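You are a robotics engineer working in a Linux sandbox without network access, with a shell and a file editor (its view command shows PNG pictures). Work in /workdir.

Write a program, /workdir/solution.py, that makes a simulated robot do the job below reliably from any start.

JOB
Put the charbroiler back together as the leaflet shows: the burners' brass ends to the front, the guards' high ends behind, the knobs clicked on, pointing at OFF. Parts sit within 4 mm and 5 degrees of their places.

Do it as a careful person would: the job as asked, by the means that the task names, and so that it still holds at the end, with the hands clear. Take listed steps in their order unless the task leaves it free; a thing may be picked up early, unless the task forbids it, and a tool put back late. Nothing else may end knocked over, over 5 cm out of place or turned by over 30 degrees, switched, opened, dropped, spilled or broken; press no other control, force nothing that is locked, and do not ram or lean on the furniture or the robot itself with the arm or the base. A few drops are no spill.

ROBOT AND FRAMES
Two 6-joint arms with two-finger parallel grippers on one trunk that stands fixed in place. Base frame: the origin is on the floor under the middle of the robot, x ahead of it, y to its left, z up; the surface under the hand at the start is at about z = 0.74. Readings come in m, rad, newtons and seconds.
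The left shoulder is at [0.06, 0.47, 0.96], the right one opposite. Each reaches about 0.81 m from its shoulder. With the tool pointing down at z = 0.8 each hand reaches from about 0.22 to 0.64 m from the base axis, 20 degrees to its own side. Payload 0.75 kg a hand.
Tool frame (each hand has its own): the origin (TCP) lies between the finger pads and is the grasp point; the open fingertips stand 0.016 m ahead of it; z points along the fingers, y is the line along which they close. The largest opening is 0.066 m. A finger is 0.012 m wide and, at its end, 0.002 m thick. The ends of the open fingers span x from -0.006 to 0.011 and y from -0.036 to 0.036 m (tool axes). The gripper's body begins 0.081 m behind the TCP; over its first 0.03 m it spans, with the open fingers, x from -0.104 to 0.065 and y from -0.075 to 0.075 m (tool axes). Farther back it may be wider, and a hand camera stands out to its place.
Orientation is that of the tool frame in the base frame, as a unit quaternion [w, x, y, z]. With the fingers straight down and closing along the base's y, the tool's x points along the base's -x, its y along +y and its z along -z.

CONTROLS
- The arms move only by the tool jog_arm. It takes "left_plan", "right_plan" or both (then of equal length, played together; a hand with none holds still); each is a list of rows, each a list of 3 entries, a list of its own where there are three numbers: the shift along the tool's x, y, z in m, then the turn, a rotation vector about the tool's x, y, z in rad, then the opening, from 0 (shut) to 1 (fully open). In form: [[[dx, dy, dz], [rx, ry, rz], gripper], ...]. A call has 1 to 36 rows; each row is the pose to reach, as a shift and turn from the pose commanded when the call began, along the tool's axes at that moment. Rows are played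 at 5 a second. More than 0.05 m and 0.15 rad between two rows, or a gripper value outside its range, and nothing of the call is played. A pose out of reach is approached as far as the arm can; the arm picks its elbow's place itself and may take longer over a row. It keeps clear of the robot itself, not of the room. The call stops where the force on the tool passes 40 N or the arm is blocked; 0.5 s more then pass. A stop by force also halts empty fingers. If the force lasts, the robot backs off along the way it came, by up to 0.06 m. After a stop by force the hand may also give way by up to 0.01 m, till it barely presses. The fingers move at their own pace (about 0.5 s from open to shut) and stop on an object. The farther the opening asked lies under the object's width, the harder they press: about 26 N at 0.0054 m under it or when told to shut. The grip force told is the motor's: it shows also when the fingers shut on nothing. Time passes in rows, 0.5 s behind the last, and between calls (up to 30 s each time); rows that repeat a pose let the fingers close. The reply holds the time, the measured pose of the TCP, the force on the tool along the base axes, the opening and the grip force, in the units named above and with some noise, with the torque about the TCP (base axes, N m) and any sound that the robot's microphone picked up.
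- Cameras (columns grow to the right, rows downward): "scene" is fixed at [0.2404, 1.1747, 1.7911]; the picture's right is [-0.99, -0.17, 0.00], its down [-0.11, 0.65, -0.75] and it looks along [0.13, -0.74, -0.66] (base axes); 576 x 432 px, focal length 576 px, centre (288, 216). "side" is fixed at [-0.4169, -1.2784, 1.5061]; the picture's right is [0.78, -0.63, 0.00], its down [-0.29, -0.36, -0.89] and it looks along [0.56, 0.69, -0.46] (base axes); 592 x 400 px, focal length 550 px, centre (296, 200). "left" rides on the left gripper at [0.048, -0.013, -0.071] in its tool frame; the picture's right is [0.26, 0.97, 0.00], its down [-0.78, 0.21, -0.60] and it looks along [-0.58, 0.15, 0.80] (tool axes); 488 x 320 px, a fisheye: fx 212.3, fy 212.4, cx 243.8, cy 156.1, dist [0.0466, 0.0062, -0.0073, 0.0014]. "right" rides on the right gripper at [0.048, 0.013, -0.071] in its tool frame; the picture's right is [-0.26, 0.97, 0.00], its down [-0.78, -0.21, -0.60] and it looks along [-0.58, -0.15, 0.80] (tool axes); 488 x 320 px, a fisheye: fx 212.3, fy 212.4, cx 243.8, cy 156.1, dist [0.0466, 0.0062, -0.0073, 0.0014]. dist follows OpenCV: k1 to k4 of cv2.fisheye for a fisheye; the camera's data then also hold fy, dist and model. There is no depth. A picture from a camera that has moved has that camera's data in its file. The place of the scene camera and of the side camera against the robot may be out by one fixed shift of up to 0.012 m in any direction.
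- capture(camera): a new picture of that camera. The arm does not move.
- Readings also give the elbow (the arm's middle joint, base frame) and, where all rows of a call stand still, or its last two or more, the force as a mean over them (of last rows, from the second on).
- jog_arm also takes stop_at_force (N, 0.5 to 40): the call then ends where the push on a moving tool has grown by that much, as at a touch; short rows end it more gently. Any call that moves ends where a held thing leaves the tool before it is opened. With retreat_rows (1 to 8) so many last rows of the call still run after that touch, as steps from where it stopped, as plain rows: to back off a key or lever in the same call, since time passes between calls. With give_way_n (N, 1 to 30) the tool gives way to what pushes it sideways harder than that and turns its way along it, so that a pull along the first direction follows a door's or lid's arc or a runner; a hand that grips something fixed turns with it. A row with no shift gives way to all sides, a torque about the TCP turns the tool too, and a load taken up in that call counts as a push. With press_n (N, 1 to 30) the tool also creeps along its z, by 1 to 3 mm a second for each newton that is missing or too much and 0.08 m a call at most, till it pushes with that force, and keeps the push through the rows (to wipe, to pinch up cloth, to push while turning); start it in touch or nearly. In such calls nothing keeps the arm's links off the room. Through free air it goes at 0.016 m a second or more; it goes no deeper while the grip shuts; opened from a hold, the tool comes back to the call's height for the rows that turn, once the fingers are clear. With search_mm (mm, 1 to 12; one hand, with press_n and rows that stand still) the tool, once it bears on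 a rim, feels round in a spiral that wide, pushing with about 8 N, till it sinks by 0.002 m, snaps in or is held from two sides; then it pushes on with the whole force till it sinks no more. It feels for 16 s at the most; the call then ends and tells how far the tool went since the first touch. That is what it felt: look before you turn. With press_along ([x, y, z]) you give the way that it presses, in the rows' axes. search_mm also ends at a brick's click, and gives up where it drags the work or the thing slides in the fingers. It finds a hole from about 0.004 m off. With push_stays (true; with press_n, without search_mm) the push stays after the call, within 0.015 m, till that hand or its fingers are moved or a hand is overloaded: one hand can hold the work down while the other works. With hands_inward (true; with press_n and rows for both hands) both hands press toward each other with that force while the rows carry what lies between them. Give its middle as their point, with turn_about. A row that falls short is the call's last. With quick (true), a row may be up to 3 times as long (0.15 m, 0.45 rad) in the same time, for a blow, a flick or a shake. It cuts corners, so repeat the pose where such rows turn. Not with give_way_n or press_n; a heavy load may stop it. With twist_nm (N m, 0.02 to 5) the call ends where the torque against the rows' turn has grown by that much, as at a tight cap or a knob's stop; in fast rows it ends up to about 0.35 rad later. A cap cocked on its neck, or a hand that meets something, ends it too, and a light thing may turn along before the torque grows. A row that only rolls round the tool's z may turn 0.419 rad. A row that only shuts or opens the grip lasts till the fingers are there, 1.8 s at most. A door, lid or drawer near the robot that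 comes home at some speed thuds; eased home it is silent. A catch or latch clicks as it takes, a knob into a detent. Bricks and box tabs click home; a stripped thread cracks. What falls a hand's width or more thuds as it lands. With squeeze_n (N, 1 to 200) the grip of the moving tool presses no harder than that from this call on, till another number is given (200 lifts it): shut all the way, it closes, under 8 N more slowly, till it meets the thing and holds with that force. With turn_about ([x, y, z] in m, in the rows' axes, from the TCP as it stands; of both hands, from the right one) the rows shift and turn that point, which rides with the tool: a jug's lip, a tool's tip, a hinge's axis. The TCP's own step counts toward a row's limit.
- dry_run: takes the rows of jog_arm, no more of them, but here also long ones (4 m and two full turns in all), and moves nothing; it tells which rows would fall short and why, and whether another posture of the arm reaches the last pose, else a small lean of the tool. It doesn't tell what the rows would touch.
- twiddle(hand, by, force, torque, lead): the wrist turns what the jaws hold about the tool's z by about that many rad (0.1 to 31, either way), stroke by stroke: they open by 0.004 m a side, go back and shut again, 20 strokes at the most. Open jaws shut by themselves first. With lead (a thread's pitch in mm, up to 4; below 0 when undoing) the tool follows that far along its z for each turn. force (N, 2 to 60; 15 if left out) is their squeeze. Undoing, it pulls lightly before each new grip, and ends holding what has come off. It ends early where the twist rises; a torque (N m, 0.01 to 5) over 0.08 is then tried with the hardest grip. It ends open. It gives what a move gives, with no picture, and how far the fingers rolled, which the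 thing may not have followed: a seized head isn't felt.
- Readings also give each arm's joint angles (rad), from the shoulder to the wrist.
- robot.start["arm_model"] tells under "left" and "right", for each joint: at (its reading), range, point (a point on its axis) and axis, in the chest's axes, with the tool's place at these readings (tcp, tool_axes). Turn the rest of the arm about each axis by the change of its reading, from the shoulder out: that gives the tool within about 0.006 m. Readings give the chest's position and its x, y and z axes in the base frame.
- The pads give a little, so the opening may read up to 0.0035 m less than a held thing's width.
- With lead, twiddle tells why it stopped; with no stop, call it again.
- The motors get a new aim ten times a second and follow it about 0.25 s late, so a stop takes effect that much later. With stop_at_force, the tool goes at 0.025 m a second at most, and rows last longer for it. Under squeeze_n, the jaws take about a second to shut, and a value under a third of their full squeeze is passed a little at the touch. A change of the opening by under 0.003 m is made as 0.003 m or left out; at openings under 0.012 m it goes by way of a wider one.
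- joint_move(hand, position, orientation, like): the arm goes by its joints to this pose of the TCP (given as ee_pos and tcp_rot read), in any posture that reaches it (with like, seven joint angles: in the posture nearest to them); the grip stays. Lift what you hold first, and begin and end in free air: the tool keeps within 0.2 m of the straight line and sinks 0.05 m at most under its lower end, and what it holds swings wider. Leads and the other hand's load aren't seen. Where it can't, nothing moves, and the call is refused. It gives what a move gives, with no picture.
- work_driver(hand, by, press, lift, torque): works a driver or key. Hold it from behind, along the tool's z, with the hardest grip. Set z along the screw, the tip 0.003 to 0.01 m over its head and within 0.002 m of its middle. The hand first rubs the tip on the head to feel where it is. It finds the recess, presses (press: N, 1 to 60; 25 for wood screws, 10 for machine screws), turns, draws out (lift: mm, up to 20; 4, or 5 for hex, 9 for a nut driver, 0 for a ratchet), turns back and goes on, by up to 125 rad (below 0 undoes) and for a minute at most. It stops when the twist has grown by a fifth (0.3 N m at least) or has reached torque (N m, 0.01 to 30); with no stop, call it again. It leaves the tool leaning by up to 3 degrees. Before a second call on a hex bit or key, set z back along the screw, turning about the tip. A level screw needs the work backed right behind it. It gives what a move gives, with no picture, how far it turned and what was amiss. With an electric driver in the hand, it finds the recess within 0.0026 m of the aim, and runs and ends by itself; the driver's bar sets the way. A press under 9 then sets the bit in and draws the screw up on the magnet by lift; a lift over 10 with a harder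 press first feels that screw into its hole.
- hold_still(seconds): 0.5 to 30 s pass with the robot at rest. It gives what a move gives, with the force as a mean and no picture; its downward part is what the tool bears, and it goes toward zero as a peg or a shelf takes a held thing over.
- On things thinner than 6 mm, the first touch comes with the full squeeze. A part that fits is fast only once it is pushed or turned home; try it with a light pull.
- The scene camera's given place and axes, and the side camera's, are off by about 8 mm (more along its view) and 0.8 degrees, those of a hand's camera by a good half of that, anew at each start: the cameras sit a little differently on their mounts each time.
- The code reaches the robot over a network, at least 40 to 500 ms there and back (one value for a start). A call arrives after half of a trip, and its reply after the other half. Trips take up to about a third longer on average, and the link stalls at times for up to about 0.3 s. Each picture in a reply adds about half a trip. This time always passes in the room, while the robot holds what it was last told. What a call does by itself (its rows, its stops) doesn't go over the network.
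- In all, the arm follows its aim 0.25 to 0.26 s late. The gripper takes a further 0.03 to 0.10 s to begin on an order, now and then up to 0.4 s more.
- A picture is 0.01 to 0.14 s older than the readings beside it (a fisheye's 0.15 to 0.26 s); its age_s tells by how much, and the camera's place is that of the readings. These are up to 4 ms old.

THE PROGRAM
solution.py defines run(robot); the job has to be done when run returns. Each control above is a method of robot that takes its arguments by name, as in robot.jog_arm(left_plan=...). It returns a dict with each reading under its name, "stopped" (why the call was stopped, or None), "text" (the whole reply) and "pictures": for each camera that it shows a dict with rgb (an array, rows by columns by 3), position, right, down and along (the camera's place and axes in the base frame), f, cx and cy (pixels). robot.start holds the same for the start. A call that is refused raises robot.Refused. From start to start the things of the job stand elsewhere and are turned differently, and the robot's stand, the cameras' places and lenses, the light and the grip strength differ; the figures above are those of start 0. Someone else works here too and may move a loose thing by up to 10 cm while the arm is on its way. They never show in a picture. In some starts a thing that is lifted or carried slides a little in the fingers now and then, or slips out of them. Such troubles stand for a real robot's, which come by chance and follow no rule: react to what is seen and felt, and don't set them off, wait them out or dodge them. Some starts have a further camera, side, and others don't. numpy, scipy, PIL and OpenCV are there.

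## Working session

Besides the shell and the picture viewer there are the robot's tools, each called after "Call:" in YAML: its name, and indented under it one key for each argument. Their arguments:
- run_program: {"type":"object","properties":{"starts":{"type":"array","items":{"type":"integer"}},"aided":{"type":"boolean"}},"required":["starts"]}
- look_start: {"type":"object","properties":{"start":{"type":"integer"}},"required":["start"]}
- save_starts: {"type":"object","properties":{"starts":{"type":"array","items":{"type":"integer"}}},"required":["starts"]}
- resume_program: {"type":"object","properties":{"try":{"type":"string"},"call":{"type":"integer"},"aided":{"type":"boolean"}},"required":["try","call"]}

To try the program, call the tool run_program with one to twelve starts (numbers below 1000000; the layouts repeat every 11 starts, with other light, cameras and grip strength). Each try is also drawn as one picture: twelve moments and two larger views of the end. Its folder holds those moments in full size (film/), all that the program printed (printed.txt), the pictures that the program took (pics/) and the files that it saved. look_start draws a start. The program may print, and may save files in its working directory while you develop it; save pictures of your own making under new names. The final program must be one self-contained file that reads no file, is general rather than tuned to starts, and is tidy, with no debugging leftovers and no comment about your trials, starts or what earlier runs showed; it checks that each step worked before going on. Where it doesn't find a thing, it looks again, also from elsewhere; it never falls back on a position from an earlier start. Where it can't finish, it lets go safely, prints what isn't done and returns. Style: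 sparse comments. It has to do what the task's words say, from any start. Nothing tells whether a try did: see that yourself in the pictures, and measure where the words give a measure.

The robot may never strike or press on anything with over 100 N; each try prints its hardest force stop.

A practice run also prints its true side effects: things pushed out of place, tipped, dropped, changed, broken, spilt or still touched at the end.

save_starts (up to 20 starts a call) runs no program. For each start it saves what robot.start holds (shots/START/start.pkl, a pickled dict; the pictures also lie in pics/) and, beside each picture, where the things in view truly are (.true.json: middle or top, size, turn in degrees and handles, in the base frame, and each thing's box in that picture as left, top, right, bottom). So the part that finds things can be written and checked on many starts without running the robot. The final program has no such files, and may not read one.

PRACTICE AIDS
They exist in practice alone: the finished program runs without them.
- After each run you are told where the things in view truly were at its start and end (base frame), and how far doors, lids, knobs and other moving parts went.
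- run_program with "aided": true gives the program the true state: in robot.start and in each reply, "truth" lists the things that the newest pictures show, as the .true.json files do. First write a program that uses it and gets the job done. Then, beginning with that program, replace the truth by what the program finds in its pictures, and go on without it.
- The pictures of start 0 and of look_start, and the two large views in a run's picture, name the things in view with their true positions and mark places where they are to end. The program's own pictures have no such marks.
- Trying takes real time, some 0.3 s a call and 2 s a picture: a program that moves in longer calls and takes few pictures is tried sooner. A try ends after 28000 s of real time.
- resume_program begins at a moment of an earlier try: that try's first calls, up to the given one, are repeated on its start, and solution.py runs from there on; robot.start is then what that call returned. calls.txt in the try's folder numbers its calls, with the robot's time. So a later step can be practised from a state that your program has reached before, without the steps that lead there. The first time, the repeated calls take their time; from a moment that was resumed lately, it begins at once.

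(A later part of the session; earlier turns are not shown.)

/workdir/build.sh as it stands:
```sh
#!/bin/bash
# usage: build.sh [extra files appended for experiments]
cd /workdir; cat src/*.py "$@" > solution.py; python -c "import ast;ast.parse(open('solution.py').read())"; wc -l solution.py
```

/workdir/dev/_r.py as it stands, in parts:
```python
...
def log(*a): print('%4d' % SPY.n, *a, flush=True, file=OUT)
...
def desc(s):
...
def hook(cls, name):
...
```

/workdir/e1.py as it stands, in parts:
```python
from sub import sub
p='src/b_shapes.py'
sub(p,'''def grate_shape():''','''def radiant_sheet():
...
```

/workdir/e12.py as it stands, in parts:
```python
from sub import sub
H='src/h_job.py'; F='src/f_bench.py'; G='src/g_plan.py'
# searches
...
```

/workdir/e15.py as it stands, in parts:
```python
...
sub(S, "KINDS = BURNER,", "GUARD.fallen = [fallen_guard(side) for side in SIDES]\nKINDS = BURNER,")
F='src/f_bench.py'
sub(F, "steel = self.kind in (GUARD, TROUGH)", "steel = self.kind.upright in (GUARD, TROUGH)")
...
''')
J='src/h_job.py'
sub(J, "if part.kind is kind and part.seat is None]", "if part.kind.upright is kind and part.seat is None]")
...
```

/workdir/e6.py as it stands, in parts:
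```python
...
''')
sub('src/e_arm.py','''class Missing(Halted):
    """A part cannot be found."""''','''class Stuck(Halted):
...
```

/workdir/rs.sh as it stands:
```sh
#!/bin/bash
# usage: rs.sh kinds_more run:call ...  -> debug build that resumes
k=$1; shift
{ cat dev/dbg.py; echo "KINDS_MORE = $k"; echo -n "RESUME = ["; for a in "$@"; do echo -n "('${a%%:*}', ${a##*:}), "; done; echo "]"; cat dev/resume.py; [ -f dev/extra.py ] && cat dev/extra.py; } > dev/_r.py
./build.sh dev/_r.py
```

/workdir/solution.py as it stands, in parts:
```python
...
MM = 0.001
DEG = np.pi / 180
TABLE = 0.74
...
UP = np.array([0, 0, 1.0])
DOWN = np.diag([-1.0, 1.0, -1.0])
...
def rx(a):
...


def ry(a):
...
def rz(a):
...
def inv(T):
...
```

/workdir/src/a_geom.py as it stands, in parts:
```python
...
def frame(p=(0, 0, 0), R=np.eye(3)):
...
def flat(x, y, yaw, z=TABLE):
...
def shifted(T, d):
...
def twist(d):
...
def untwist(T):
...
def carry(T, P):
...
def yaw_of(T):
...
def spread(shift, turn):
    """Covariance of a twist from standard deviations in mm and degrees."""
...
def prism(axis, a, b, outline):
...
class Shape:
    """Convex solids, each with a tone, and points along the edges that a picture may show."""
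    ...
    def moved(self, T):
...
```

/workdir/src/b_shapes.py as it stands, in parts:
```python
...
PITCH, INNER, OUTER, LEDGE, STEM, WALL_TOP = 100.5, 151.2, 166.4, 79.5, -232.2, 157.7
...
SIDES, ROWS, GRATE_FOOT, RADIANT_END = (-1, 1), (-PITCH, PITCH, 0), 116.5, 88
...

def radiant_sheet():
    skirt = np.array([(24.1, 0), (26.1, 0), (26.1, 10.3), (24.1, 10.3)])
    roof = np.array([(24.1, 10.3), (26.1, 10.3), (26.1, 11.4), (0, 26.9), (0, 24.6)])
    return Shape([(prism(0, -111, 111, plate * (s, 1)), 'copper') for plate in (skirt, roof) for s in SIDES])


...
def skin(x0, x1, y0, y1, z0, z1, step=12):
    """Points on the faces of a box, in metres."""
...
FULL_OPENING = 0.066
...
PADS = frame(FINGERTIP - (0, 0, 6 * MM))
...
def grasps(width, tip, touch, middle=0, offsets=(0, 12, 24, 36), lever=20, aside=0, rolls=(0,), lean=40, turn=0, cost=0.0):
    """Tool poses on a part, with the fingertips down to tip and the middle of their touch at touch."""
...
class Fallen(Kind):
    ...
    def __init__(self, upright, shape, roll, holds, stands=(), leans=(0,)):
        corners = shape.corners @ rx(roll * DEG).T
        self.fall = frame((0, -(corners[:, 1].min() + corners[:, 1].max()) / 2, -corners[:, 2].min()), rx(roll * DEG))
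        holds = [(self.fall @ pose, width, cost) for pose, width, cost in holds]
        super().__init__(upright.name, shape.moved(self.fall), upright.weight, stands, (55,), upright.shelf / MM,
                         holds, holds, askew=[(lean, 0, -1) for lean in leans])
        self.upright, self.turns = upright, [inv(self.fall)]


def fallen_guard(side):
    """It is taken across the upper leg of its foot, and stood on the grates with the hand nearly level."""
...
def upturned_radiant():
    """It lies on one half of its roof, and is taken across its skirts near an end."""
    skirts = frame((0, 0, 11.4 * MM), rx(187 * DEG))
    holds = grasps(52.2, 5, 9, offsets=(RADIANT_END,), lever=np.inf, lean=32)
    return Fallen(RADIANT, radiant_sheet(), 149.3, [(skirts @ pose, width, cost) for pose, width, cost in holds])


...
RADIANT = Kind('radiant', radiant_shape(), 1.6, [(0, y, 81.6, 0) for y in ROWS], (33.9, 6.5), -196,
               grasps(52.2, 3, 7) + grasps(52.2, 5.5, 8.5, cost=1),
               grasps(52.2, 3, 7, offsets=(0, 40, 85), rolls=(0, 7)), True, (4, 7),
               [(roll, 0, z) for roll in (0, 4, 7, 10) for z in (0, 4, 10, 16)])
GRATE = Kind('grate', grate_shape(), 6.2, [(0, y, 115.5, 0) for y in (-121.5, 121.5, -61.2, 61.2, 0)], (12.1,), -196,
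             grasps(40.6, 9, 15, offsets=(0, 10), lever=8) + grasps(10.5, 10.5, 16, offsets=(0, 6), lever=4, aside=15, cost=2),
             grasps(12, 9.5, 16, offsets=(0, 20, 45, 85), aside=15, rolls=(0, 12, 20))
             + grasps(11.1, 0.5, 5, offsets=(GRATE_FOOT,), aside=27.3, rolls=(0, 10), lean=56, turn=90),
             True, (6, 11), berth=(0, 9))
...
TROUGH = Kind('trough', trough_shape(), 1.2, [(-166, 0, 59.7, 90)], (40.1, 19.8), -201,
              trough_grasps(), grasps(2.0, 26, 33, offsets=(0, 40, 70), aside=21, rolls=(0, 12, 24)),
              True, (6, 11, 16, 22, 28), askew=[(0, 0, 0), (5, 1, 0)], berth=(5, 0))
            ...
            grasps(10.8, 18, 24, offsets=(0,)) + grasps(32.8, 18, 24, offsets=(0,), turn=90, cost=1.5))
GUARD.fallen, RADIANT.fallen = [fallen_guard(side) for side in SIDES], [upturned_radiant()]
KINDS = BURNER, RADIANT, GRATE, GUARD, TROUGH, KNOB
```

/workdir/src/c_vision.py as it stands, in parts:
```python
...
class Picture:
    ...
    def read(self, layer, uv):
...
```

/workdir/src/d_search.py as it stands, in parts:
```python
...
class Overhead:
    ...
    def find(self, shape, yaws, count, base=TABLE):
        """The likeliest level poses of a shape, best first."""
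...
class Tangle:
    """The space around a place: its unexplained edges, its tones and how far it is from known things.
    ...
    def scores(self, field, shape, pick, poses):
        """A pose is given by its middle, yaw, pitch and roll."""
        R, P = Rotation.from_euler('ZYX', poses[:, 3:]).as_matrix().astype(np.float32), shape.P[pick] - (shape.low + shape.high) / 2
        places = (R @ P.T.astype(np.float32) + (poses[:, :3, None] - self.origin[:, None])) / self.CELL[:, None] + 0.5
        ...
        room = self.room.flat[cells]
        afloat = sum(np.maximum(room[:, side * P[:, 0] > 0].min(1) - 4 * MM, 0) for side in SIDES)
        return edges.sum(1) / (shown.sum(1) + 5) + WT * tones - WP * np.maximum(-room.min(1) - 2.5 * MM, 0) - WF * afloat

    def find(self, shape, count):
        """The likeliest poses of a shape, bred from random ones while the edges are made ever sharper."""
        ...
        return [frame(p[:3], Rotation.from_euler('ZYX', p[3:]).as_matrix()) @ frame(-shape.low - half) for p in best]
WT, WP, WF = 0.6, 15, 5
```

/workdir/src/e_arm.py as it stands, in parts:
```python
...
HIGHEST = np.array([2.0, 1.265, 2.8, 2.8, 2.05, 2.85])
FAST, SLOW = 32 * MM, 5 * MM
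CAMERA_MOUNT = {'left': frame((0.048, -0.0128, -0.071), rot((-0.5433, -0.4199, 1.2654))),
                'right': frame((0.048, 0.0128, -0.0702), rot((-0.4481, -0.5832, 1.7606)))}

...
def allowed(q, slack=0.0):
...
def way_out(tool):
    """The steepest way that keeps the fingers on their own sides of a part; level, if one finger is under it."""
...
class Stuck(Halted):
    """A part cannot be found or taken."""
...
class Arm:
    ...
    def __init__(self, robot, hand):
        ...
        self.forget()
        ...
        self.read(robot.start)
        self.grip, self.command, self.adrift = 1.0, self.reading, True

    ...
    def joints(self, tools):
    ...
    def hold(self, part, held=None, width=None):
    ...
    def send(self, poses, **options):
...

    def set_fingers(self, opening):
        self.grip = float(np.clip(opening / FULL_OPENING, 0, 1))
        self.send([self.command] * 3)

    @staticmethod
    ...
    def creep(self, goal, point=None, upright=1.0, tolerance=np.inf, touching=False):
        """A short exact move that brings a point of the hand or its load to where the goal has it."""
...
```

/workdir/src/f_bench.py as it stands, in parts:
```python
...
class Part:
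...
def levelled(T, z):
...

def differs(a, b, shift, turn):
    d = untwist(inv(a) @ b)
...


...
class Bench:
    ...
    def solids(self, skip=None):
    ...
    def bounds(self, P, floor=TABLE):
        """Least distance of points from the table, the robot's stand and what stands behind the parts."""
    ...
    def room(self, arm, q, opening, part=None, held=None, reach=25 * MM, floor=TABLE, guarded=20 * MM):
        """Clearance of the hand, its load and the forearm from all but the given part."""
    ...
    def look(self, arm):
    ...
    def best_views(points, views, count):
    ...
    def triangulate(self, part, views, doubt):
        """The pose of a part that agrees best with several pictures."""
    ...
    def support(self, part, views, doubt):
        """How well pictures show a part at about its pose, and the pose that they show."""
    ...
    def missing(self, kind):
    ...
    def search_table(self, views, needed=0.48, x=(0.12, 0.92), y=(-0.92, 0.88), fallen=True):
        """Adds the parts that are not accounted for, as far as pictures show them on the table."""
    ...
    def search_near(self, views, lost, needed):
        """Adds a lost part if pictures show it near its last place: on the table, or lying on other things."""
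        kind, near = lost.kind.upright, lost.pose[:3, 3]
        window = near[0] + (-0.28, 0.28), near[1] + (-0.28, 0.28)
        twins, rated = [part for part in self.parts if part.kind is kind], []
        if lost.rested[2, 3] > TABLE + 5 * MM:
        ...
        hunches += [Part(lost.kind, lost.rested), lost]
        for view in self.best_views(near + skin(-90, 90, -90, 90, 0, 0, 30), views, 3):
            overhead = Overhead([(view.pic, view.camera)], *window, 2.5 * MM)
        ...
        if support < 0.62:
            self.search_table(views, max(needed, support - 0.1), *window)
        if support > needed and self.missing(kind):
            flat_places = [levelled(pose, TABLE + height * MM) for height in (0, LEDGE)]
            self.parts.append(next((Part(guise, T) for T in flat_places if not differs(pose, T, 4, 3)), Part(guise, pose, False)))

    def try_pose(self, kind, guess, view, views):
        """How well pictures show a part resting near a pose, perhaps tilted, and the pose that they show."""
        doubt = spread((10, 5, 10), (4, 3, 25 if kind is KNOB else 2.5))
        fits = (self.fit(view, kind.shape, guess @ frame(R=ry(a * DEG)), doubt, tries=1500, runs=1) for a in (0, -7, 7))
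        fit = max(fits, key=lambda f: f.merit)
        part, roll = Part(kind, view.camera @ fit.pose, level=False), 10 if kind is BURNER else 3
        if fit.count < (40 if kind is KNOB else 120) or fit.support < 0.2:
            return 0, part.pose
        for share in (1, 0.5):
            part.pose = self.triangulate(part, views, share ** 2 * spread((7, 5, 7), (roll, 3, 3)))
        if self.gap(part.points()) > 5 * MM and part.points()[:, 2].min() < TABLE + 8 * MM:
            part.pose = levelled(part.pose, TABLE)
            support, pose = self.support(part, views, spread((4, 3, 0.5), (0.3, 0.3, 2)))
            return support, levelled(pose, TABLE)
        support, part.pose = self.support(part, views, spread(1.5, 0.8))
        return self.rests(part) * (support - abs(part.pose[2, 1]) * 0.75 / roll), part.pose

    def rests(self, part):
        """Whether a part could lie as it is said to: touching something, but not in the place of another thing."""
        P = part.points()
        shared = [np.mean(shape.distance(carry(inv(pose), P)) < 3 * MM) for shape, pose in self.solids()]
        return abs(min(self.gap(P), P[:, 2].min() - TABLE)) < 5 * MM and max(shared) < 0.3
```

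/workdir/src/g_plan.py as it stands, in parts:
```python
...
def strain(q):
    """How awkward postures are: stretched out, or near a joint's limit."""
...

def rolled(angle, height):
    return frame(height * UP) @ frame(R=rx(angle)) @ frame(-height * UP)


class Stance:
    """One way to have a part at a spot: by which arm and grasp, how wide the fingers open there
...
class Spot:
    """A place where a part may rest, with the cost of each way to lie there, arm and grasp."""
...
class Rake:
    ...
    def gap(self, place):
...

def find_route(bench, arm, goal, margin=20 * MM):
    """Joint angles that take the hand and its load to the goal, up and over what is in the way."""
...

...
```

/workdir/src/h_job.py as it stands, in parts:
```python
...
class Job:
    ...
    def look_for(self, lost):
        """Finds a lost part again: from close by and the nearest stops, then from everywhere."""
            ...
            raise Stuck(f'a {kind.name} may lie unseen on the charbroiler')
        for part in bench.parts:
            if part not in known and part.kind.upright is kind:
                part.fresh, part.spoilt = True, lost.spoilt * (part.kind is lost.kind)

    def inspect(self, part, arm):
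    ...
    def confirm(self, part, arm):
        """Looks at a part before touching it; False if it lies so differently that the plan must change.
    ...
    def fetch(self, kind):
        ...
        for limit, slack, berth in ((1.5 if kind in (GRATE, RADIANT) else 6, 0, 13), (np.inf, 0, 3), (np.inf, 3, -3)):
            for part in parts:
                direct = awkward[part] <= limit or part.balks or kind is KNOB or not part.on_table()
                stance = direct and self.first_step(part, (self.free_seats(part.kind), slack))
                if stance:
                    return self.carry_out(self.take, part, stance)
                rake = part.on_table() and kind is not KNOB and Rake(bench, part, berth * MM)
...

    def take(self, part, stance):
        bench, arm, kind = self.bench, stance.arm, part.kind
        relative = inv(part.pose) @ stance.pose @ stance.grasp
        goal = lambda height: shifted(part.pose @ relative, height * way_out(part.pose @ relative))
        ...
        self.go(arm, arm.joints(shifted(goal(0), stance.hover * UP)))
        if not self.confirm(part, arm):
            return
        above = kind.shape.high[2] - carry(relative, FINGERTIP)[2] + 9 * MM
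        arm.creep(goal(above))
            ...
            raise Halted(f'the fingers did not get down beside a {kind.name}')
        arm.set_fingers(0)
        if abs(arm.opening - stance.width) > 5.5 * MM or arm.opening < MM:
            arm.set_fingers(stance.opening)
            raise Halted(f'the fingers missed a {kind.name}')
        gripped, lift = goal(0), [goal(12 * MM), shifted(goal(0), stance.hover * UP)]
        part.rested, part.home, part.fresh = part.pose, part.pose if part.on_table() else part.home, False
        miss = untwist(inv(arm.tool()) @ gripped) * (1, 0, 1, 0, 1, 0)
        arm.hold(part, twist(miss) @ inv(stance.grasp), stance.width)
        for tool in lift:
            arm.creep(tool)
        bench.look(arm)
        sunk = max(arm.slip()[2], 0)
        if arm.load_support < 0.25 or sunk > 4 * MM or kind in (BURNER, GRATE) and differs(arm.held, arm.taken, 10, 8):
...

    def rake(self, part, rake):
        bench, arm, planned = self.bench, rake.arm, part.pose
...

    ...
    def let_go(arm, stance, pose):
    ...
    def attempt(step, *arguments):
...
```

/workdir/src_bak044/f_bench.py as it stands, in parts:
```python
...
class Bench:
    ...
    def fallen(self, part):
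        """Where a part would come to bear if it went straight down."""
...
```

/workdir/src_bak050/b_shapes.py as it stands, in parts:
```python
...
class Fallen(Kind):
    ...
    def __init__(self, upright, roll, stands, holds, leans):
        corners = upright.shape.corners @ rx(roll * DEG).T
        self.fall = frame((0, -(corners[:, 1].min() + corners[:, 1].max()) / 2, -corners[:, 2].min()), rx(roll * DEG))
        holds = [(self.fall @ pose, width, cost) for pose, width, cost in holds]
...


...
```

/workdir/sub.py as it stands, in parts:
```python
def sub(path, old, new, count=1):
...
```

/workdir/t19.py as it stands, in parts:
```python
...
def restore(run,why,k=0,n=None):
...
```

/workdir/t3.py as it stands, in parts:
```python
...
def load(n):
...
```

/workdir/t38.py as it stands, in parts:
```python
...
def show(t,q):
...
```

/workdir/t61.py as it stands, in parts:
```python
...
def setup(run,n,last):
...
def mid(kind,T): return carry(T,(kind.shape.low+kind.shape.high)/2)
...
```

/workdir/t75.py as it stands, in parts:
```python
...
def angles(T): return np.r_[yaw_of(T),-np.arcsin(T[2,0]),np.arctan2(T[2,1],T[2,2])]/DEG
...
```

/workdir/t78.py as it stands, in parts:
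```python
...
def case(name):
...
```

View /workdir/view/a.png

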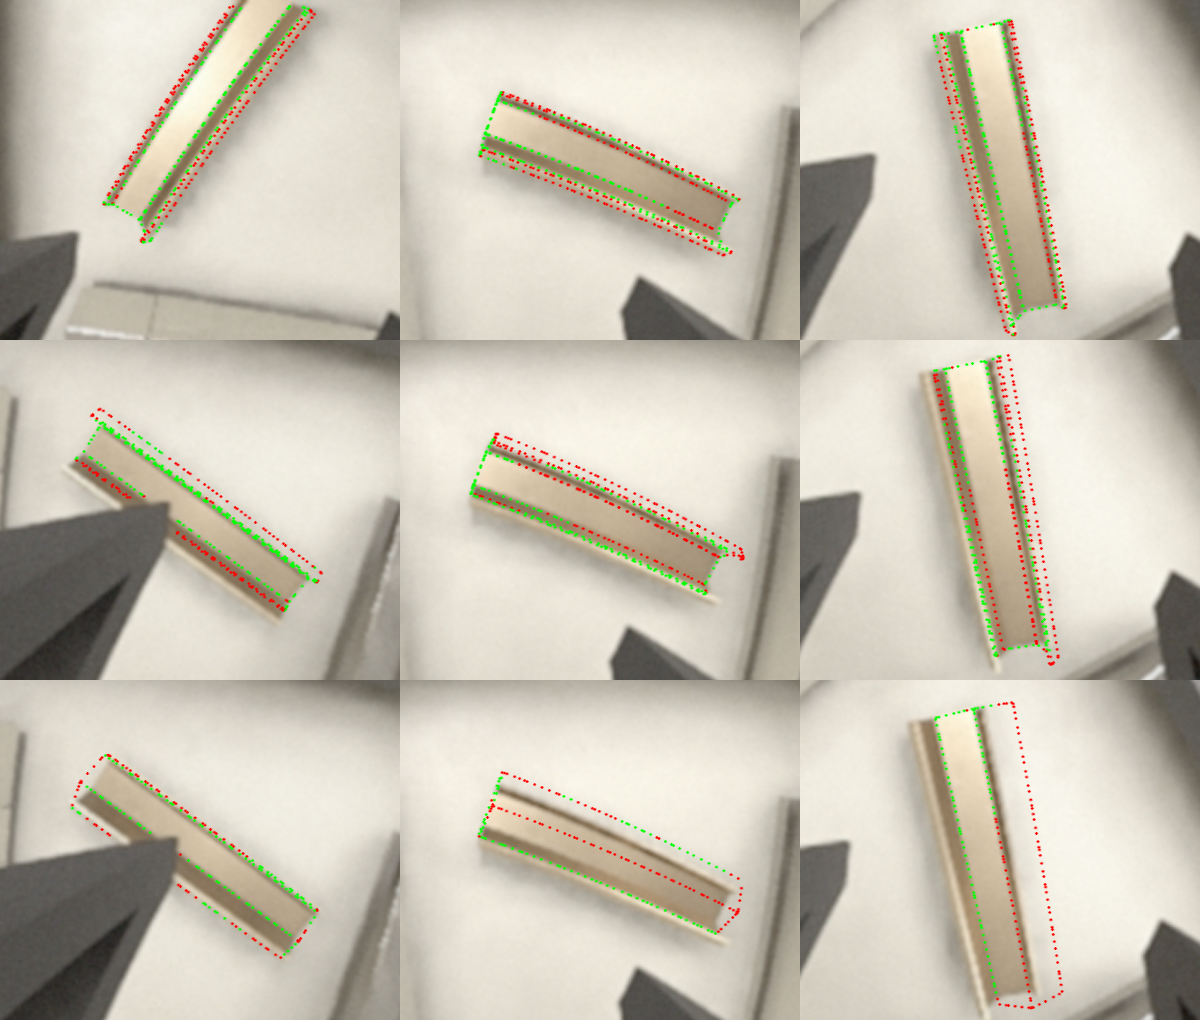

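```bash
cd /workdir && cat > t82.py <<'E'
exec(open('t78.py').read().split("if __name__=='__main__':\n  for name")[0])
def sheet(o,t,b=11.4,c=26.9):
    skirt=np.array([(o-t,0),(o,0),(o,b-.55*t),(o-t,b-.55*t)]); roof=np.array([(o-t,b-.55*t),(o,b-.55*t),(o,b),(0,c),(0,c-1.15*t)])
    return Shape([(prism(0,-111,111,p*(s,1)),'copper') for p in (skirt,roof) for s in SIDES])
C={n:case(n) for n in ('94','108a','108b')}
U0=RADIANT.fallen[0]
for o,t,b,c in ((26.1,2,11.4,26.9),(25.5,.9,11,26),(25.5,.9,11,25),(25,.9,11,25.5),(24.5,.9,10.3,24.6),(26.1,.9,11.4,26.9),(25.5,1.3,11,26)):
    U=copy.copy(U0); U.shape=sheet(o,t,b,c).moved(U0.fall); out=[]
    for name,(B,lost,views,true) in C.items():
        p=Part(U,true@inv(U.fall),False); D=spread((7,5,7),(3,3,3))
        if name=='94': p.pose=levelled(p.pose,TABLE); D=spread((8,5,1.5),(1,.3,2))
        for sh in (1,.5): p.pose=B.triangulate(p,views,sh**2*D)
        out.append('%.2f'%B.support(p,views,spread(1.5,.8))[0])
    print(o,t,b,c,np.bincount(U.shape.kind),out,flush=True)
E
OMP_NUM_THREADS=1 timeout 200 python3 t82.py
```

```text
26.1 2 11.4 26.9 [1044  440] ['0.55', '0.67', '0.69']
25.5 0.9 11 26 [1040  440] ['0.57', '0.68', '0.71']
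25.5 0.9 11 25 [820 220] ['0.49', '0.66', '0.72']
25 0.9 11 25.5 [1036  440] ['0.60', '0.76', '0.73']
24.5 0.9 10.3 24.6 [1028  440] ['0.63', '0.78', '0.73']
26.1 0.9 11.4 26.9 [1044  440] ['0.55', '0.68', '0.70']
25.5 1.3 11 26 [1040  440] ['0.58', '0.67', '0.71']
```

```bash
cd /workdir && cat > e2.py <<'E'
from sub import sub
p='src/b_shapes.py'
sub(p,'''def radiant_sheet():
    skirt = np.array([(24.1, 0), (26.1, 0), (26.1, 10.3), (24.1, 10.3)])
    roof = np.array([(24.1, 10.3), (26.1, 10.3), (26.1, 11.4), (0, 26.9), (0, 24.6)])
''','''def radiant_inside():
    skirt = np.array([(23.7, 0), (24.6, 0), (24.6, 9.8), (23.7, 9.8)])
    roof = np.array([(23.7, 9.8), (24.6, 9.8), (24.6, 10.3), (0, 24.6), (0, 23.56)])
''')
sub(p,'radiant_sheet()','radiant_inside()')
sub(p,"        corners = shape.corners @ rx(roll * DEG).T\n","        corners = upright.shape.corners @ rx(roll * DEG).T\n")
sub(p,"holds = grasps(52.2, 5, 9, offsets=(RADIANT_END,), lever=np.inf, lean=32)","holds = grasps(52.2, 2.5, 7, offsets=(RADIANT_END,), lever=np.inf, lean=32)")
sub(p,"GUARD.fallen, RADIANT.fallen = [fallen_guard(side) for side in SIDES], [upturned_radiant()]\n","UPTURNED = upturned_radiant()\nGUARD.fallen, RADIANT.fallen = [fallen_guard(side) for side in SIDES], [UPTURNED]\n")

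p='src/d_search.py'
sub(p,"WT * tones - WP * np.maximum(-room.min(1) - 2.5 * MM, 0) - WF * afloat","0.6 * tones - 15 * np.maximum(-room.min(1) - 2.5 * MM, 0) - 5 * afloat")
sub(p,"WT, WP, WF = 0.6, 15, 5\n","")

p='src/f_bench.py'
sub(p,'''        """Adds a lost part if pictures show it near its last place: on the table, or lying on other things."""
        kind, near = lost.kind.upright, lost.pose[:3, 3]
''','''        """Adds a lost part if pictures show it near its last place: on the table, or lying on other things."""
        kind, near = lost.kind.upright, lost.pose[:3, 3]
        around = near + skin(-90, 90, -90, 90, 0, 0, 30)
''')
sub(p,"for view in self.best_views(near + skin(-90, 90, -90, 90, 0, 0, 30), views, 3):","for view in self.best_views(around, views, 3):")
sub(p,'''            self.search_table(views, max(needed, support - 0.1), *window)
        if support > needed and self.missing(kind):
            flat_places = [levelled(pose, TABLE + height * MM) for height in (0, LEDGE)]
            self.parts.append(next((Part(guise, T) for T in flat_places if not differs(pose, T, 4, 3)), Part(guise, pose, False)))
''','''            self.search_table(views, max(needed, support - 0.1), *window)
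        if support < 0.5 and self.missing(kind) and kind in (GRATE, RADIANT, TROUGH):
            tangle = Tangle([(view.pic, view.camera) for view in self.best_views(around, views, 7)], self.solids(), near)
            support, pose, guise = max((support, pose, guise), (*self.untangle(kind, tangle, views), kind), key=lambda r: r[0])
        if support > needed and self.missing(kind):
            self.parts.append(self.lying(guise, pose))

    @staticmethod
    def lying(kind, pose):
        places = [levelled(pose, TABLE + height * MM) for height in (0, LEDGE)]
        return next((Part(kind, T) for T in places if not differs(pose, T, 4, 3)), Part(kind, pose, False))

    def refine(self, kind, pose, views):
        """How well pictures show a part resting anyhow close to a pose, and the pose that they show."""
        part = Part(kind, pose, level=False)
        for share in (1, 0.5):
            part.pose = self.triangulate(part, views, share ** 2 * spread((7, 5, 5), (6, 2, 2)))
        support, part.pose = self.support(part, views, spread(1.5, 0.8))
        return support * self.rests(part), part.pose

    def untangle(self, kind, tangle, views):
        """A tumbled part's axis is found first, then its roll."""
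        best = lambda poses: max((self.refine(kind, T, views) for T in poses), key=lambda r: r[0])
        _, pose = best(tangle.find(kind.shape, 12))
        return best(pose @ rolled(angle * DEG, kind.shape.high[2] / 2) for angle in range(0, 360, 24))

    def tell_side(self, part, views):
        """A radiant on its back is easily taken for an upright one."""
        guesses = [(kind, part.pose @ frame((0, y * MM, 0), rz(a))) for kind in (RADIANT, UPTURNED) for y in (-6, 6) for a in (0, np.pi)]
        support, pose, kind = max(((*self.refine(kind, T, views), kind) for kind, T in guesses), key=lambda r: r[0])
        return self.lying(kind, pose) if support > 0.45 and kind is not part.kind else part
''')
sub('src/g_plan.py','''def rolled(angle, height):
    return frame(height * UP) @ frame(R=rx(angle)) @ frame(-height * UP)


''','')
sub(p,'''def differs(a, b, shift, turn):''','''def rolled(angle, height):
    return frame(height * UP) @ frame(R=rx(angle)) @ frame(-height * UP)


def differs(a, b, shift, turn):''')
p='src/h_job.py'
sub(p,'''        for part in bench.parts:
            if part not in known and part.kind.upright is kind:
                part.fresh, part.spoilt = True, lost.spoilt * (part.kind is lost.kind)
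''','''        for part in [part for part in bench.parts if part not in known and part.kind.upright is kind]:
            bench.parts.remove(part)
            part = bench.tell_side(part, views) if kind is RADIANT else part
            part.fresh, part.spoilt = True, lost.spoilt * (part.kind is lost.kind)
            bench.parts.append(part)
''')
E
python3 e2.py && cat > t83.py <<'E'
exec(open('t75.py').read().split("if __name__=='__main__':\n    run")[0])
for a in sys.argv[1:]:
    run,n=a.split(':'); n=int(n)
    L=open('runs/%s/log.txt'%run).read().split('\n'); last=next(int(l.split()[0]) for l in L if 'search near' in l and int(l.split()[0])>n)
    B,lost,views,tr=setup(run,n,last); R=[]
    if 'o' not in globals(): o=Bench.refine
    def rf(b,kind,T,views):
        r=o(b,kind,T,views); R.append((round(r[0],2),kind is UPTURNED)); return r
    Bench.refine=rf
    k=len(B.parts); t=time.time(); B.search_near(views,lost,.45); show=lambda p:(p.kind is UPTURNED,mid(p.kind,p.pose)/MM,angles(p.pose),p.level)
    print('==',a,'%.0fs'%(time.time()-t),len(views),[show(p) for p in B.parts[k:]],sorted(R)[-2:],'true',[(t[0]/MM,t[1]) for t in tr],flush=True)
    if lost.kind is RADIANT and B.parts[k:]:
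        del R[:]; t=time.time(); p=B.tell_side(B.parts.pop(),views); print('   ','%.0fs'%(time.time()-t),show(p),[r[0] for r in R],flush=True); B.parts.append(p)
    if B.parts[k:]: pickle.dump((B.parts[-1].kind is UPTURNED,B.parts[-1].pose,B.parts[-1].level),open('view/found_%s_%d.pkl'%(run,n),'wb'))
E
export OMP_NUM_THREADS=1; python3 t81.py g; (timeout 500 python3 t83.py 048_start94:253 049_start108:244 049_start106:538 035_start62:470 048_start98:244 > view/o1.txt 2>&1 &  timeout 500 python3 t83.py 048_start94:323 049_start108:325 048_start90:494 048_start90:313 049_start105:214 > view/o2.txt 2>&1; wait); cat view/o1.txt view/o2.txt
```

```text
[1028  440] [-111.   -23.5    1.7] [111.   24.1  35.7] 36
[ 0.  -0.4 -0.9] [ 0.   0.9 -0.4] [array([-111.8,  -31.4,   27.7]), array([-111.8,   25.6,    2.7])] [np.float64(1.9989706274248855), np.float64(0.8932715379693784)] [np.float64(5.731682677212059), np.float64(4.764201529370532)]
[ 0.  -0.4 -0.9] [-0.  -0.9  0.4] [array([-119.1,   25.6,    2.7]), array([-119.1,  -31.4,   27.7])] [np.float64(0.8932715379693784), np.float64(1.9989706274248855)] [np.float64(4.764201529370532), np.float64(5.731682677212059)]
== 048_start94:253 20s 5 [(False, array([345.4, 323.4, 753.4]), array([65.1, -0. ,  0. ]), True)] [] true [(array([340.8, 321.4, 752. ]), 155.0)]
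    4s (True, array([337.4, 324.5, 757.9]), array([65.4,  0.4, -3.6]), False) [np.float64(0.0), np.float64(0.0), np.float64(0.0), np.float64(0.0), np.float64(0.64), np.float64(0.39), np.float64(0.64), np.float64(0.48)]
== 049_start108:244 61s 7 [(False, array([503.9, 288.7, 768.2]), array([176.2,   9.7,  -2.3]), False)] [] true [(array([503.1, 295.3, 771. ]), 80.0)]
    4s (True, array([501.8, 298.8, 779.2]), array([ -4.2, -10. ,   4.3]), False) [np.float64(0.0), np.float64(0.55), np.float64(0.52), np.float64(0.51), np.float64(0.0), np.float64(0.77), np.float64(0.5), np.float64(0.76)]
== 049_start106:538 110s 7 [(False, array([541.1, -55.1, 862.1]), array([172.1, -15.7,  40.8]), False)] [(np.float64(0.41), False), (np.float64(0.48), False)] true [(array([541.1, -56. , 863. ]), -84.0)]
== 035_start62:470 33s 5 [(False, array([562.6, 225.1, 753.4]), array([86.1, -0. ,  0. ]), True)] [] true [(array([561.9, 224.5, 753. ]), -4.0)]
    4s (False, array([562.6, 225.1, 753.4]), array([86.1, -0. ,  0. ]), True) [np.float64(0.67), np.float64(0.67), np.float64(0.67), np.float64(0.67), np.float64(0.53), np.float64(0.0), np.float64(0.54), np.float64(0.52)]
== 048_start98:244 35s 5 [(False, array([476.7, 313.2, 753.4]), array([83., -0.,  0.]), True)] [] true [(array([476.6, 312.3, 753. ]), -7.0)]
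    6s (False, array([476.7, 313.2, 753.4]), array([83., -0.,  0.]), True) [np.float64(0.73), np.float64(0.73), np.float64(0.74), np.float64(0.74), np.float64(0.0), np.float64(0.0), np.float64(0.46), np.float64(0.0)]
== 048_start94:323 26s 5 [(False, array([332.9, 328.9, 753.4]), array([66., -0.,  0.]), True)] [] true [(array([328.8, 330.4, 752. ]), 156.0)]
    5s (True, array([324.9, 332.3, 756.5]), array([66.1, -0.4, -3.4]), False) [np.float64(0.0), np.float64(0.0), np.float64(0.0), np.float64(0.0), np.float64(0.65), np.float64(0.47), np.float64(0.64), np.float64(0.46)]
== 049_start108:325 51s 7 [(True, array([491.2, 258.4, 774.7]), array([174.2,   9. ,   1.1]), False)] [] true [(array([492.5, 261.1, 769. ]), 89.0)]
    5s (True, array([491.2, 258.4, 774.7]), array([174.2,   9. ,   1.1]), False) [np.float64(0.0), np.float64(0.0), np.float64(0.47), np.float64(0.47), np.float64(0.73), np.float64(0.53), np.float64(0.73), np.float64(0.0)]
== 048_start90:494 116s 7 [(False, array([543. ,   6.1, 847.4]), array([ 20.6,  24.2, -44.1]), False)] [(np.float64(0.51), False), (np.float64(0.52), False)] true [(array([543.4,   5.5, 847. ]), 133.0)]
== 048_start90:313 41s 7 [(False, array([377.5, -23. , 832.9]), array([90.2, -0. ,  0. ]), True)] [] true [(array([378.3, -22.5, 833. ]), 1.0)]
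    6s (False, array([377.5, -23. , 832.9]), array([90.2, -0. ,  0. ]), True) [np.float64(0.71), np.float64(0.72), np.float64(0.71), np.float64(0.54), np.float64(0.34), np.float64(0.0), np.float64(0.37), np.float64(0.44)]
== 049_start105:214 52s 5 [(False, array([546.9, 297. , 753.4]), array([88.7, -0. ,  0. ]), True)] [] true [(array([547.1, 297. , 753. ]), -1.0)]
    4s (False, array([546.9, 297. , 753.4]), array([88.7, -0. ,  0. ]), True) [np.float64(0.69), np.float64(0.69), np.float64(0.7), np.float64(0.69), np.float64(0.54), np.float64(0.45), np.float64(0.55), np.float64(0.0)]
```

```bash
cd /workdir && cat > e3.py <<'E'
from sub import sub
p='src/f_bench.py'
sub(p,"for T in places if not differs(pose, T, 4, 3)), Part(kind, pose, False))","for T in places if not differs(pose, T, 4, 3 + 2 * (kind is UPTURNED))), Part(kind, pose, False))")
sub(p,"if support > 0.45 and kind is not part.kind else part","if support > 0.57 and kind is not part.kind else part")
p='src/e_arm.py'
sub(p,"self.grip, self.command, self.adrift = 1.0, self.reading, True","self.grip, self.squeeze, self.command, self.adrift = 1.0, FIRM, self.reading, True")
sub(p,'''    def set_fingers(self, opening):
        self.grip = float(np.clip(opening / FULL_OPENING, 0, 1))
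        self.send([self.command] * 3)
''','''    def set_fingers(self, opening, squeeze=FIRM):
        options = {} if squeeze == self.squeeze else {'squeeze_n': squeeze}
        self.grip, self.squeeze = float(np.clip(opening / FULL_OPENING, 0, 1)), squeeze
        self.send([self.command] * 3, **options)
''')
sub(p,"FAST, SLOW = 32 * MM, 5 * MM\n","FAST, SLOW = 32 * MM, 5 * MM\nFIRM, LIGHT = 200, 9\n")
p='src/g_plan.py'
sub(p,'''def find_route(bench''','''class Flip:
    """A way to right a radiant that lies on its back. It is drawn up by one end, in a grip light enough to let it
    swing, and laid down the other way on a free piece of the table."""
    LENGTH = RADIANT.shape.high[0] + RADIANT_END * MM

    def __init__(self, bench, part, slack):
        self.bench, self.part, self.slack, self.tools, kind = bench, part, slack, [], part.kind
        costs = kind.grasp_costs + ((part.pose @ kind.grasps)[:, 2, 3] - TABLE) / (20 * MM)
        spot = Spot(bench, kind.weight, part.pose, [(np.eye(4), costs)], kind.grasps, kind.widths)
        while not self.tools and spot.least.min() < 20:
            choice = np.unravel_index(spot.least.argmin(), spot.least.shape)
            self.stance = spot.stance(bench, part, slack, *choice)
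            if self.stance:
                self.lay_out(self.stance.pose @ self.stance.grasp @ PADS)
                spot.least[choice] = np.inf

    def clear(self, tools):
        arm, width = self.stance.arm, self.stance.opening
        room = lambda q: self.bench.room(arm, q, width, self.part, None, 5 * MM, TABLE - 6 * MM)
        return all(allowed(q) and room(q) > 2 * MM - self.slack for q in arm.joints(tools))

    def lay_out(self, pads):
        heading = yaw_of(self.part.pose) + np.pi * (self.stance.grasp[0, 3] < 0)
        facing = np.pi * (pads[:3, 1] @ rz(heading)[:, 1] < 0)
        hand = lambda point, yaw, lean: frame(point, rz(yaw) @ ry(-lean * DEG) @ rz(facing) @ DOWN) @ inv(PADS)
        top = pads[:3, 3] + (self.LENGTH + 25 * MM) * UP
        way = untwist(inv(pads) @ hand(top, heading, 0) @ PADS)
        rise = [pads @ twist(way * np.repeat((share, share ** 2), 3)) @ inv(PADS) for share in (0.06, 0.25, 0.5, 0.75, 1)]
        if not self.clear(np.array(rise)):
            return
        options = []
        for x, y, turn, last in itertools.product(*[(-0.07, 0, 0.07)] * 2, range(-180, 180, 30), (32, 8)):
            foot = flat(top[0] + x, top[1] + y, heading + turn * DEG, TABLE)
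            arc = [carry(foot, np.array([-np.sin(a), 0, 0.05 + 0.925 * np.cos(a)]) * self.LENGTH) for a in np.arange(7) * 15 * DEG]
            points, leans = [np.r_[foot[:2, 3], top[2]], *arc], np.interp(range(8), (4, 7), (32, last))
            tools = np.array(rise + [hand(point, yaw_of(foot), lean) for point, lean in zip(points, leans)])
            postures = self.stance.arm.joints(tools)
            cost = strain(postures[len(rise):]).max() + np.abs(np.diff(postures, axis=0)).max() + 10 * np.hypot(x, y)
            options.append((cost, foot @ frame(RADIANT.shape.low * (1, 0, 0)), tools))
        for cost, place, tools in sorted(options, key=lambda option: option[0]):
            P = carry(place, np.vstack([RADIANT.points, RADIANT.points + (0.04, 0, 0)])) + 2 * MM * UP
            free = lambda: P[:, 0].min() > 0.22 and self.bench.bounds(P) > 0 and self.bench.gap(P, self.part) > 15 * MM - 3 * self.slack
            if cost < 12 and free() and self.clear(tools[len(rise):]):
                self.place, self.tools = place, list(tools)
                return


def find_route(bench''')
p='src/h_job.py'
sub(p,'''            for part in parts:
                direct =''','''            for part in parts:
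                flip = part.kind is UPTURNED and Flip(bench, part, slack * MM)
                if flip and flip.tools:
                    return self.turn_over(part, flip)
                direct =''')
sub(p,'''    def take(self, part, stance):
        bench, arm, kind = self.bench, stance.arm, part.kind
''','''    def grip(self, part, stance, squeeze):
        """Closes the fingers on a part and gives the hand's pose there; None if the plan must change."""
        bench, arm, kind = self.bench, stance.arm, part.kind
''')
sub(p,'''        if not self.confirm(part, arm):
            return
        above = kind.shape.high[2]''','''        if not self.confirm(part, arm):
            return None
        above = kind.shape.high[2]''')
sub(p,'''        arm.set_fingers(0)
        if abs(arm.opening''','''        arm.set_fingers(0, squeeze)
        if abs(arm.opening''')
sub(p,'''        gripped, lift = goal(0), [goal(12 * MM), shifted(goal(0), stance.hover * UP)]
''','''        gripped = goal(0)
''')
sub(p,'''        for tool in lift:
            arm.creep(tool)
        bench.look(arm)
''','''        return gripped

    def take(self, part, stance):
        arm, kind, gripped = stance.arm, part.kind, self.grip(part, stance, FIRM)
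        if gripped is None:
            return
        for lift in (12 * MM * way_out(gripped), stance.hover * UP):
            arm.creep(shifted(gripped, lift))
        self.bench.look(arm)
''')
sub(p,'''    def rake(self, part, rake):''','''    def turn_over(self, part, flip):
        stance, arm = flip.stance, flip.stance.arm
        if self.grip(part, stance, LIGHT) is None:
            return
        laid = self.attempt(arm.move, arm.joints(np.array(flip.tools)), 1.5 * SLOW, True)
        part.kind = RADIANT
        self.let_go(arm, stance, flip.place if laid else part.rested)
        self.look_for(part)

    def rake(self, part, rake):''')
E
python3 e3.py && cat > t84.py <<'E'
exec(open('t75.py').read().split("if __name__=='__main__':\n    run")[0])
for a in sys.argv[1:]:
    run,n=a.split(':'); n=int(n)
    B,S=restore(run,'trouble',0,n); [x.hold(None) for x in B.arms]; del B.parts[S['lost']]
    up,T,level=pickle.load(open('view/found_%s_%d.pkl'%(run,n),'rb')); p=B.lying(UPTURNED,T); B.parts.append(p)
    for slack in (0,3):
        t=time.time(); F=Flip(B,p,slack*MM); print(a,p.level,slack,'%.1fs'%(time.time()-t),F.tools and (desc(F.stance),F.place[:2,3]/MM,round(yaw_of(F.place)/DEG)))
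        if F.tools:
            q=F.stance.arm.joints(np.array(F.tools)); print(np.c_[[carry(T,PADS[:3,3])/MM for T in F.tools],q/DEG].round()); break
E
OMP_NUM_THREADS=1 timeout 300 python3 t84.py 048_start94:253 049_start108:244 049_start108:325 048_start94:323
```

```text
048_start94:253 True 0 0.1s ('l b2.29 p29 r24 o87 t0 y0 z0 op5.0 h50', array([327.2, 301.6]), 65)
[[373. 402. 776. -36.  20. 143.  91.  35. -13.]
 [373. 402. 819. -35.   9. 142.  75.  34.   8.]
 [373. 402. 875. -31.  -3. 137.  46.  38.  44.]
 [373. 402. 931. -23.  -9. 126.  21.  52.  76.]
 [373. 402. 987. -15.  -6. 109.   4.  75.  97.]
 [373. 402. 987. -35.  -4. 114.  36.  76.  68.]
 [373. 402. 934. -34.   0. 120.  38.  68.  62.]
 [352. 356. 928. -43.   3. 119.  36.  71.  55.]
 [332. 312. 909. -51.   8. 116.  34.  72.  48.]
 [315. 275. 880. -57.  14. 114.  32.  71.  42.]
 [302. 246. 842. -57.  17. 114.  27.  62.  41.]
 [293. 228. 798. -56.  21. 117.  22.  51.  43.]
 [291. 222. 750. -53.  26. 120.  16.  38.  49.]]
049_start108:244 False 0 1.5s []
049_start108:244 False 3 0.1s ('l b1.80 p7 r-24 o-88 t-0 y0 z0 op6.9 h50', array([407.5, 397.2]), -124)
[[415. 305. 780. -15.  25. 114. -29.  41.  18.]
 [415. 305. 823. -16.  20. 113. -24.  47.  11.]
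 [415. 305. 879. -18.  13. 108. -17.  57.   1.]
 [415. 305. 935. -21.  10. 101.  -8.  68.  -9.]
 [415. 305. 991. -25.   9.  90.   0.  82. -17.]
 [345. 305. 991. -12.   3. 104. -29.  88. -59.]
 [345. 305. 934. -12.   8. 111. -30.  79. -54.]
 [374. 348. 928.  -5.  12. 106. -28.  82. -48.]
 [401. 388. 909.   1.  18. 101. -26.  84. -43.]
 [424. 422. 880.   5.  25.  96. -24.  83. -39.]
 [442. 448. 842.   6.  28.  96. -19.  75. -39.]
 [453. 464. 798.   5.  31.  99. -14.  63. -40.]
 [457. 470. 750.   3.  34. 103.  -9.  50. -43.]]
049_start108:325 False 0 0.0s []
049_start108:325 False 3 0.0s []
048_start94:323 True 0 0.2s ('l b2.34 p29 r24 o87 t0 y0 z0 op5.0 h50', array([315. , 309.5]), 66)
[[360. 411. 776. -37.  18. 146.  93.  35. -16.]
 [360. 411. 819. -35.   7. 145.  76.  34.   6.]
 [360. 411. 875. -31.  -6. 140.  47.  38.  43.]
 [360. 411. 931. -23. -11. 129.  21.  52.  76.]
 [360. 411. 987. -14.  -8. 112.   4.  75.  97.]
 [360. 411. 987. -35.  -7. 117.  36.  76.  68.]
 [360. 411. 934. -35.  -2. 123.  38.  68.  61.]
 [339. 364. 928. -44.   0. 121.  36.  71.  54.]
 [320. 320. 909. -51.   6. 119.  33.  72.  47.]
 [303. 282. 880. -57.  12. 117.  32.  71.  40.]
 [290. 253. 842. -58.  16. 117.  26.  62.  40.]
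 [282. 235. 798. -57.  20. 119.  21.  50.  42.]
 [279. 229. 750. -54.  25. 122.  16.  36.  47.]]
```

```bash
cd /workdir && ./rs.sh 1 048_start94:253 049_start108:244 049_start106:538 048_start90:494
```

```text
2714 solution.py
```

Call:
resume_program:
  try: "048_start94"
  call: 253
  aided: true

```text
start 94: the program ran to its end; ended at 865 s after 146 calls; force stops 0; side effects: none; picture: runs/050_start94/film.png
truly, at the start (base frame, m): tube burner middle [0.263, 0.283, 0.752], turned 171.0 degrees; flame radiant middle [0.473, 0.283, 0.753], turned -1.0 degrees; tube burner middle [0.343, 0.322, 0.752], turned -2.0 degrees; flame radiant middle [0.548, 0.3, 0.753], turned -2.0 degrees; tube burner middle [0.405, 0.297, 0.752], turned 6.0 degrees; flame radiant middle [0.652, 0.382, 0.753], turned 12.0 degrees; cast iron grate middle [0.236, -0.345, 0.752], turned -1.0 degrees; cast iron grate middle [0.36, -0.356, 0.752], turned 8.0 degrees; cast iron grate middle [0.472, -0.344, 0.752], turned -7.0 degrees; cast iron grate middle [0.699, -0.322, 0.752], turned 93.0 degrees; cast iron grate middle [0.697, -0.423, 0.752], turned 97.0 degrees; splash guard middle [0.418, 0.48, 0.781], turned -93.0 degrees; splash guard middle [0.426, 0.543, 0.781], turned -89.0 degrees; grease trough middle [0.609, -0.603, 0.76], turned -15.0 degrees; gas knob middle [0.244, -0.509, 0.755], turned -144.0 degrees; gas knob middle [0.38, -0.572, 0.755], turned 119.0 degrees
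truly, at the end (base frame, m): tube burner middle [0.52, -0.019, 0.802], turned -90.0 degrees; flame radiant middle [0.521, -0.121, 0.835], turned 90.0 degrees; tube burner middle [0.521, 0.079, 0.802], turned -90.0 degrees; flame radiant middle [0.52, 0.079, 0.835], turned 90.0 degrees; tube burner middle [0.519, -0.12, 0.802], turned -89.0 degrees; flame radiant middle [0.519, -0.019, 0.835], turned 90.0 degrees; cast iron grate middle [0.236, -0.345, 0.752], turned -1.0 degrees; cast iron grate middle [0.36, -0.356, 0.752], turned 8.0 degrees; cast iron grate middle [0.472, -0.344, 0.752], turned -7.0 degrees; cast iron grate middle [0.699, -0.322, 0.752], turned 93.0 degrees; cast iron grate middle [0.697, -0.423, 0.752], turned 97.0 degrees; splash guard middle [0.418, 0.48, 0.781], turned -93.0 degrees; splash guard middle [0.426, 0.543, 0.781], turned -89.0 degrees; grease trough middle [0.609, -0.603, 0.76], turned -15.0 degrees; gas knob middle [0.244, -0.509, 0.755], turned -144.0 degrees; gas knob middle [0.38, -0.572, 0.755], turned 119.0 degrees
seated 330000 calls 146 sim 864 cpu 65
```

```bash
cd /workdir; grep -v "creep err" runs/050_start94/log.txt | head -40 | cut -c1-200; cat runs/050_start94/printed.txt
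```

```text
   0 RESUME 048_start94 253
   0 TROUBLE a radiant lost
   5 look body n896 s0.51 dtool [ 0.1  0.2 -0.1 -0.  -0.  -0. ]
   7 look body n838 s0.46 dtool [ 0.1  0.1  0.2 -0.   0.1 -0. ]
   9 look body n224 s0.52 dtool [ 0.1 -0.2 -0.1  0.1 -0.  -0. ]
  11 look body n216 s0.58 dtool [-0.5  0.3 -0.  -0.1 -0.1 -0.1]
  13 look body n335 s0.66 dtool [ 0.  -0.2 -0.1  0.1 -0.   0.1]
  13 search 1 found; missing {} [('radiant', array([345., 323.]), 'true-mine [-3.3  2.9 -1.4] yaw -0.1')]
  13 search near [('radiant', array([345., 323., 740.]), True, 'true-mine [-3.3  2.9 -1.4] yaw -0.1')]
  16 look body n29 s0.99 dtool [0. 0. 0. 0. 0. 0.]
  16 measure radiant True n567 s0.54 d [-0.4  0.8  0.   0.   0.  -0.1] true-mine [-0.6  5.2 -6.7] yaw 179.8
  18 look body n12 s0.91 dtool [0. 0. 0. 0. 0. 0.]
  18 measure radiant True n646 s0.47 d [ 0.3 -0.6  0.   0.   0.  -0. ] true-mine [-0.9  5.8 -6.7] yaw 179.8
  26 fingers 0.0 -> 52.7 F9 moved [ 0.5 -0.9  0.3  0.3  0.  -0.4]
  37 look body n912 s0.51 dtool [ 0.   0.2 -0.  -0.  -0.   0. ]
  39 look body n827 s0.45 dtool [ 0.1 -0.1  0.2  0.   0.  -0. ]
  41 look body n212 s0.60 dtool [-0.4  0.1 -0.1 -0.1 -0.1 -0. ]
  43 look body n397 s0.53 dtool [ 0.1  0.1  0.2  0.   0.1 -0.1]
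  45 look body n336 s0.69 dtool [-0.2 -0.2 -0.1  0.1 -0.1  0. ]
  45 search near [('radiant', array([330., 303., 740.]), True, 'true-mine [-1.3 -0.7 -0.4] yaw -0.4')]
  45 PLAN radiant [330. 303. 740.] cost 4.3 0.6s seat 0 l p16 r0 o0 w52 t0 z0 op6.9 h50 | l p16 r0 o0 w52 t0 z0 op5.0 h50 | r p-16 r0 o-0 w52 t0 z0 op5.0 h50 | r p-16 r0 o-0 w52 t-7 z3 op3.5 h45
  48 look body n0 s0.00 dtool [0. 0. 0. 0. 0. 0.]
  48 measure radiant True n267 s0.86 d [-0.6  0.7  0.   0.   0.   0.1] true-mine [-0.7 -1.4 -0.4] yaw -0.5
  50 look body n0 s0.00 dtool [0. 0. 0. 0. 0. 0.]
  50 measure radiant True n269 s0.89 d [ 0.  -0.3  0.   0.   0.   0. ] true-mine [-0.7 -1.2 -0.4] yaw -0.5
  53 fingers 0.0 -> 51.5 F33 moved [-0.   0.  -0.  -0.1 -0.  -0. ]
  56 look body n0 s0.00 dtool [0. 0. 0. 0. 0. 0.] | load s0.81/3 d[ 0.   0.1 -0.4  0.4 -0.2 -0. ] true-mine [-0.5 -0.7 -0.5] yaw 0.1
  56 PLAN radiant [328. 303. 790.] cost 3.9 0.8s seat 0 l p16 r0 o1 w52 t0 z0 op5.0 h50 | r p-16 r0 o-0 w52 t0 z0 op5.0 h50 | r p-16 r0 o-0 w52 t-7 z3 op3.5 h45
  58 look body n373 s0.73 dtool [ 0.1  0.3 -0.2 -0.1 -0.   0. ] | load s0.82/3 d[ 0.  -0.   0.1  0.   0.1 -0. ] | x1.5 y0.2,0.8 z56.3,54.6 true-mine [-1.  -1.3 -0.4] yaw -0.1
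  61 look body n344 s0.65 dtool [-0.  -0.   0.2  0.   0.1 -0. ] | load s0.77/3 d[ 0.1  0.   0.  -0.1 -0.1  0. ] | x0.1 y1.3,0.8 z10.5,9.5 true-mine [-0.6 -0.7  0. ] yaw 0.2
  69 look body n572 s0.61 dtool [-0.2 -0.1 -0.1 -0.  -0.   0. ]
  69 measure radiant True n264 s0.87 d [-0.8  1.   0.   0.   0.  -0. ] true-mine [-0.6 -0.7  0. ] yaw 0.1
  69 PLAN radiant [318. -19. 820.] cost 1.3 0.6s seat 0 r p-16 r0 o-0 w52 t0 z0 op3.5 h50 | r p-16 r0 o-0 w52 t-7 z3 op3.5 h45
  73 look body n853 s0.59 dtool [ 0.3  0.1 -0.3 -0.1 -0.  -0. ]
  73 measure radiant True n200 s0.88 d [-0.  -0.1  0.   0.   0.  -0.1] true-mine [-0.6 -0.6  0. ] yaw 0.2
  75 look body n806 s0.61 dtool [-0.2 -0.3 -0.5 -0.  -0.1  0. ]
  75 measure radiant True n206 s0.90 d [-0.3  0.4  0.   0.   0.   0.1] true-mine [-0.3 -1.   0. ] yaw 0.2
  82 fingers 0.0 -> 51.5 F33 moved [-0.2  2.3  0.2 -0.4  0.  -0.1]
  85 look body n653 s0.60 dtool [-0.1  0.3 -0.1 -0.1 -0.1  0.1] | load s0.83/3 d[-0.4 -0.2 -0.8  0.2 -0.1 -0.2] true-mine [-0.3 -1.6  0. ] yaw 0.6
  85 PLAN radiant [315. -19. 868.] cost 1.2 0.2s seat 0 r p-16 r0 o-0 w52 t-7 z3 op3.5 h45
seated 330000 calls 146 sim 864 cpu 65
```

```bash
cd /workdir && cat > dev/extra.py <<'E'
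@hook(Job, 'advance')
def _(old, job, kind):
    global FIRST
    n = len([p for p in job.bench.parts if p.seat is not None])
    FIRST = FIRST or n
    if n > FIRST: raise Stuck('enough')
    old(job, kind)
FIRST = 0
E
./rs.sh 1 048_start94:253 049_start108:244 049_start106:538 048_start90:494 && rm dev/extra.py
```

```text
2722 solution.py
```

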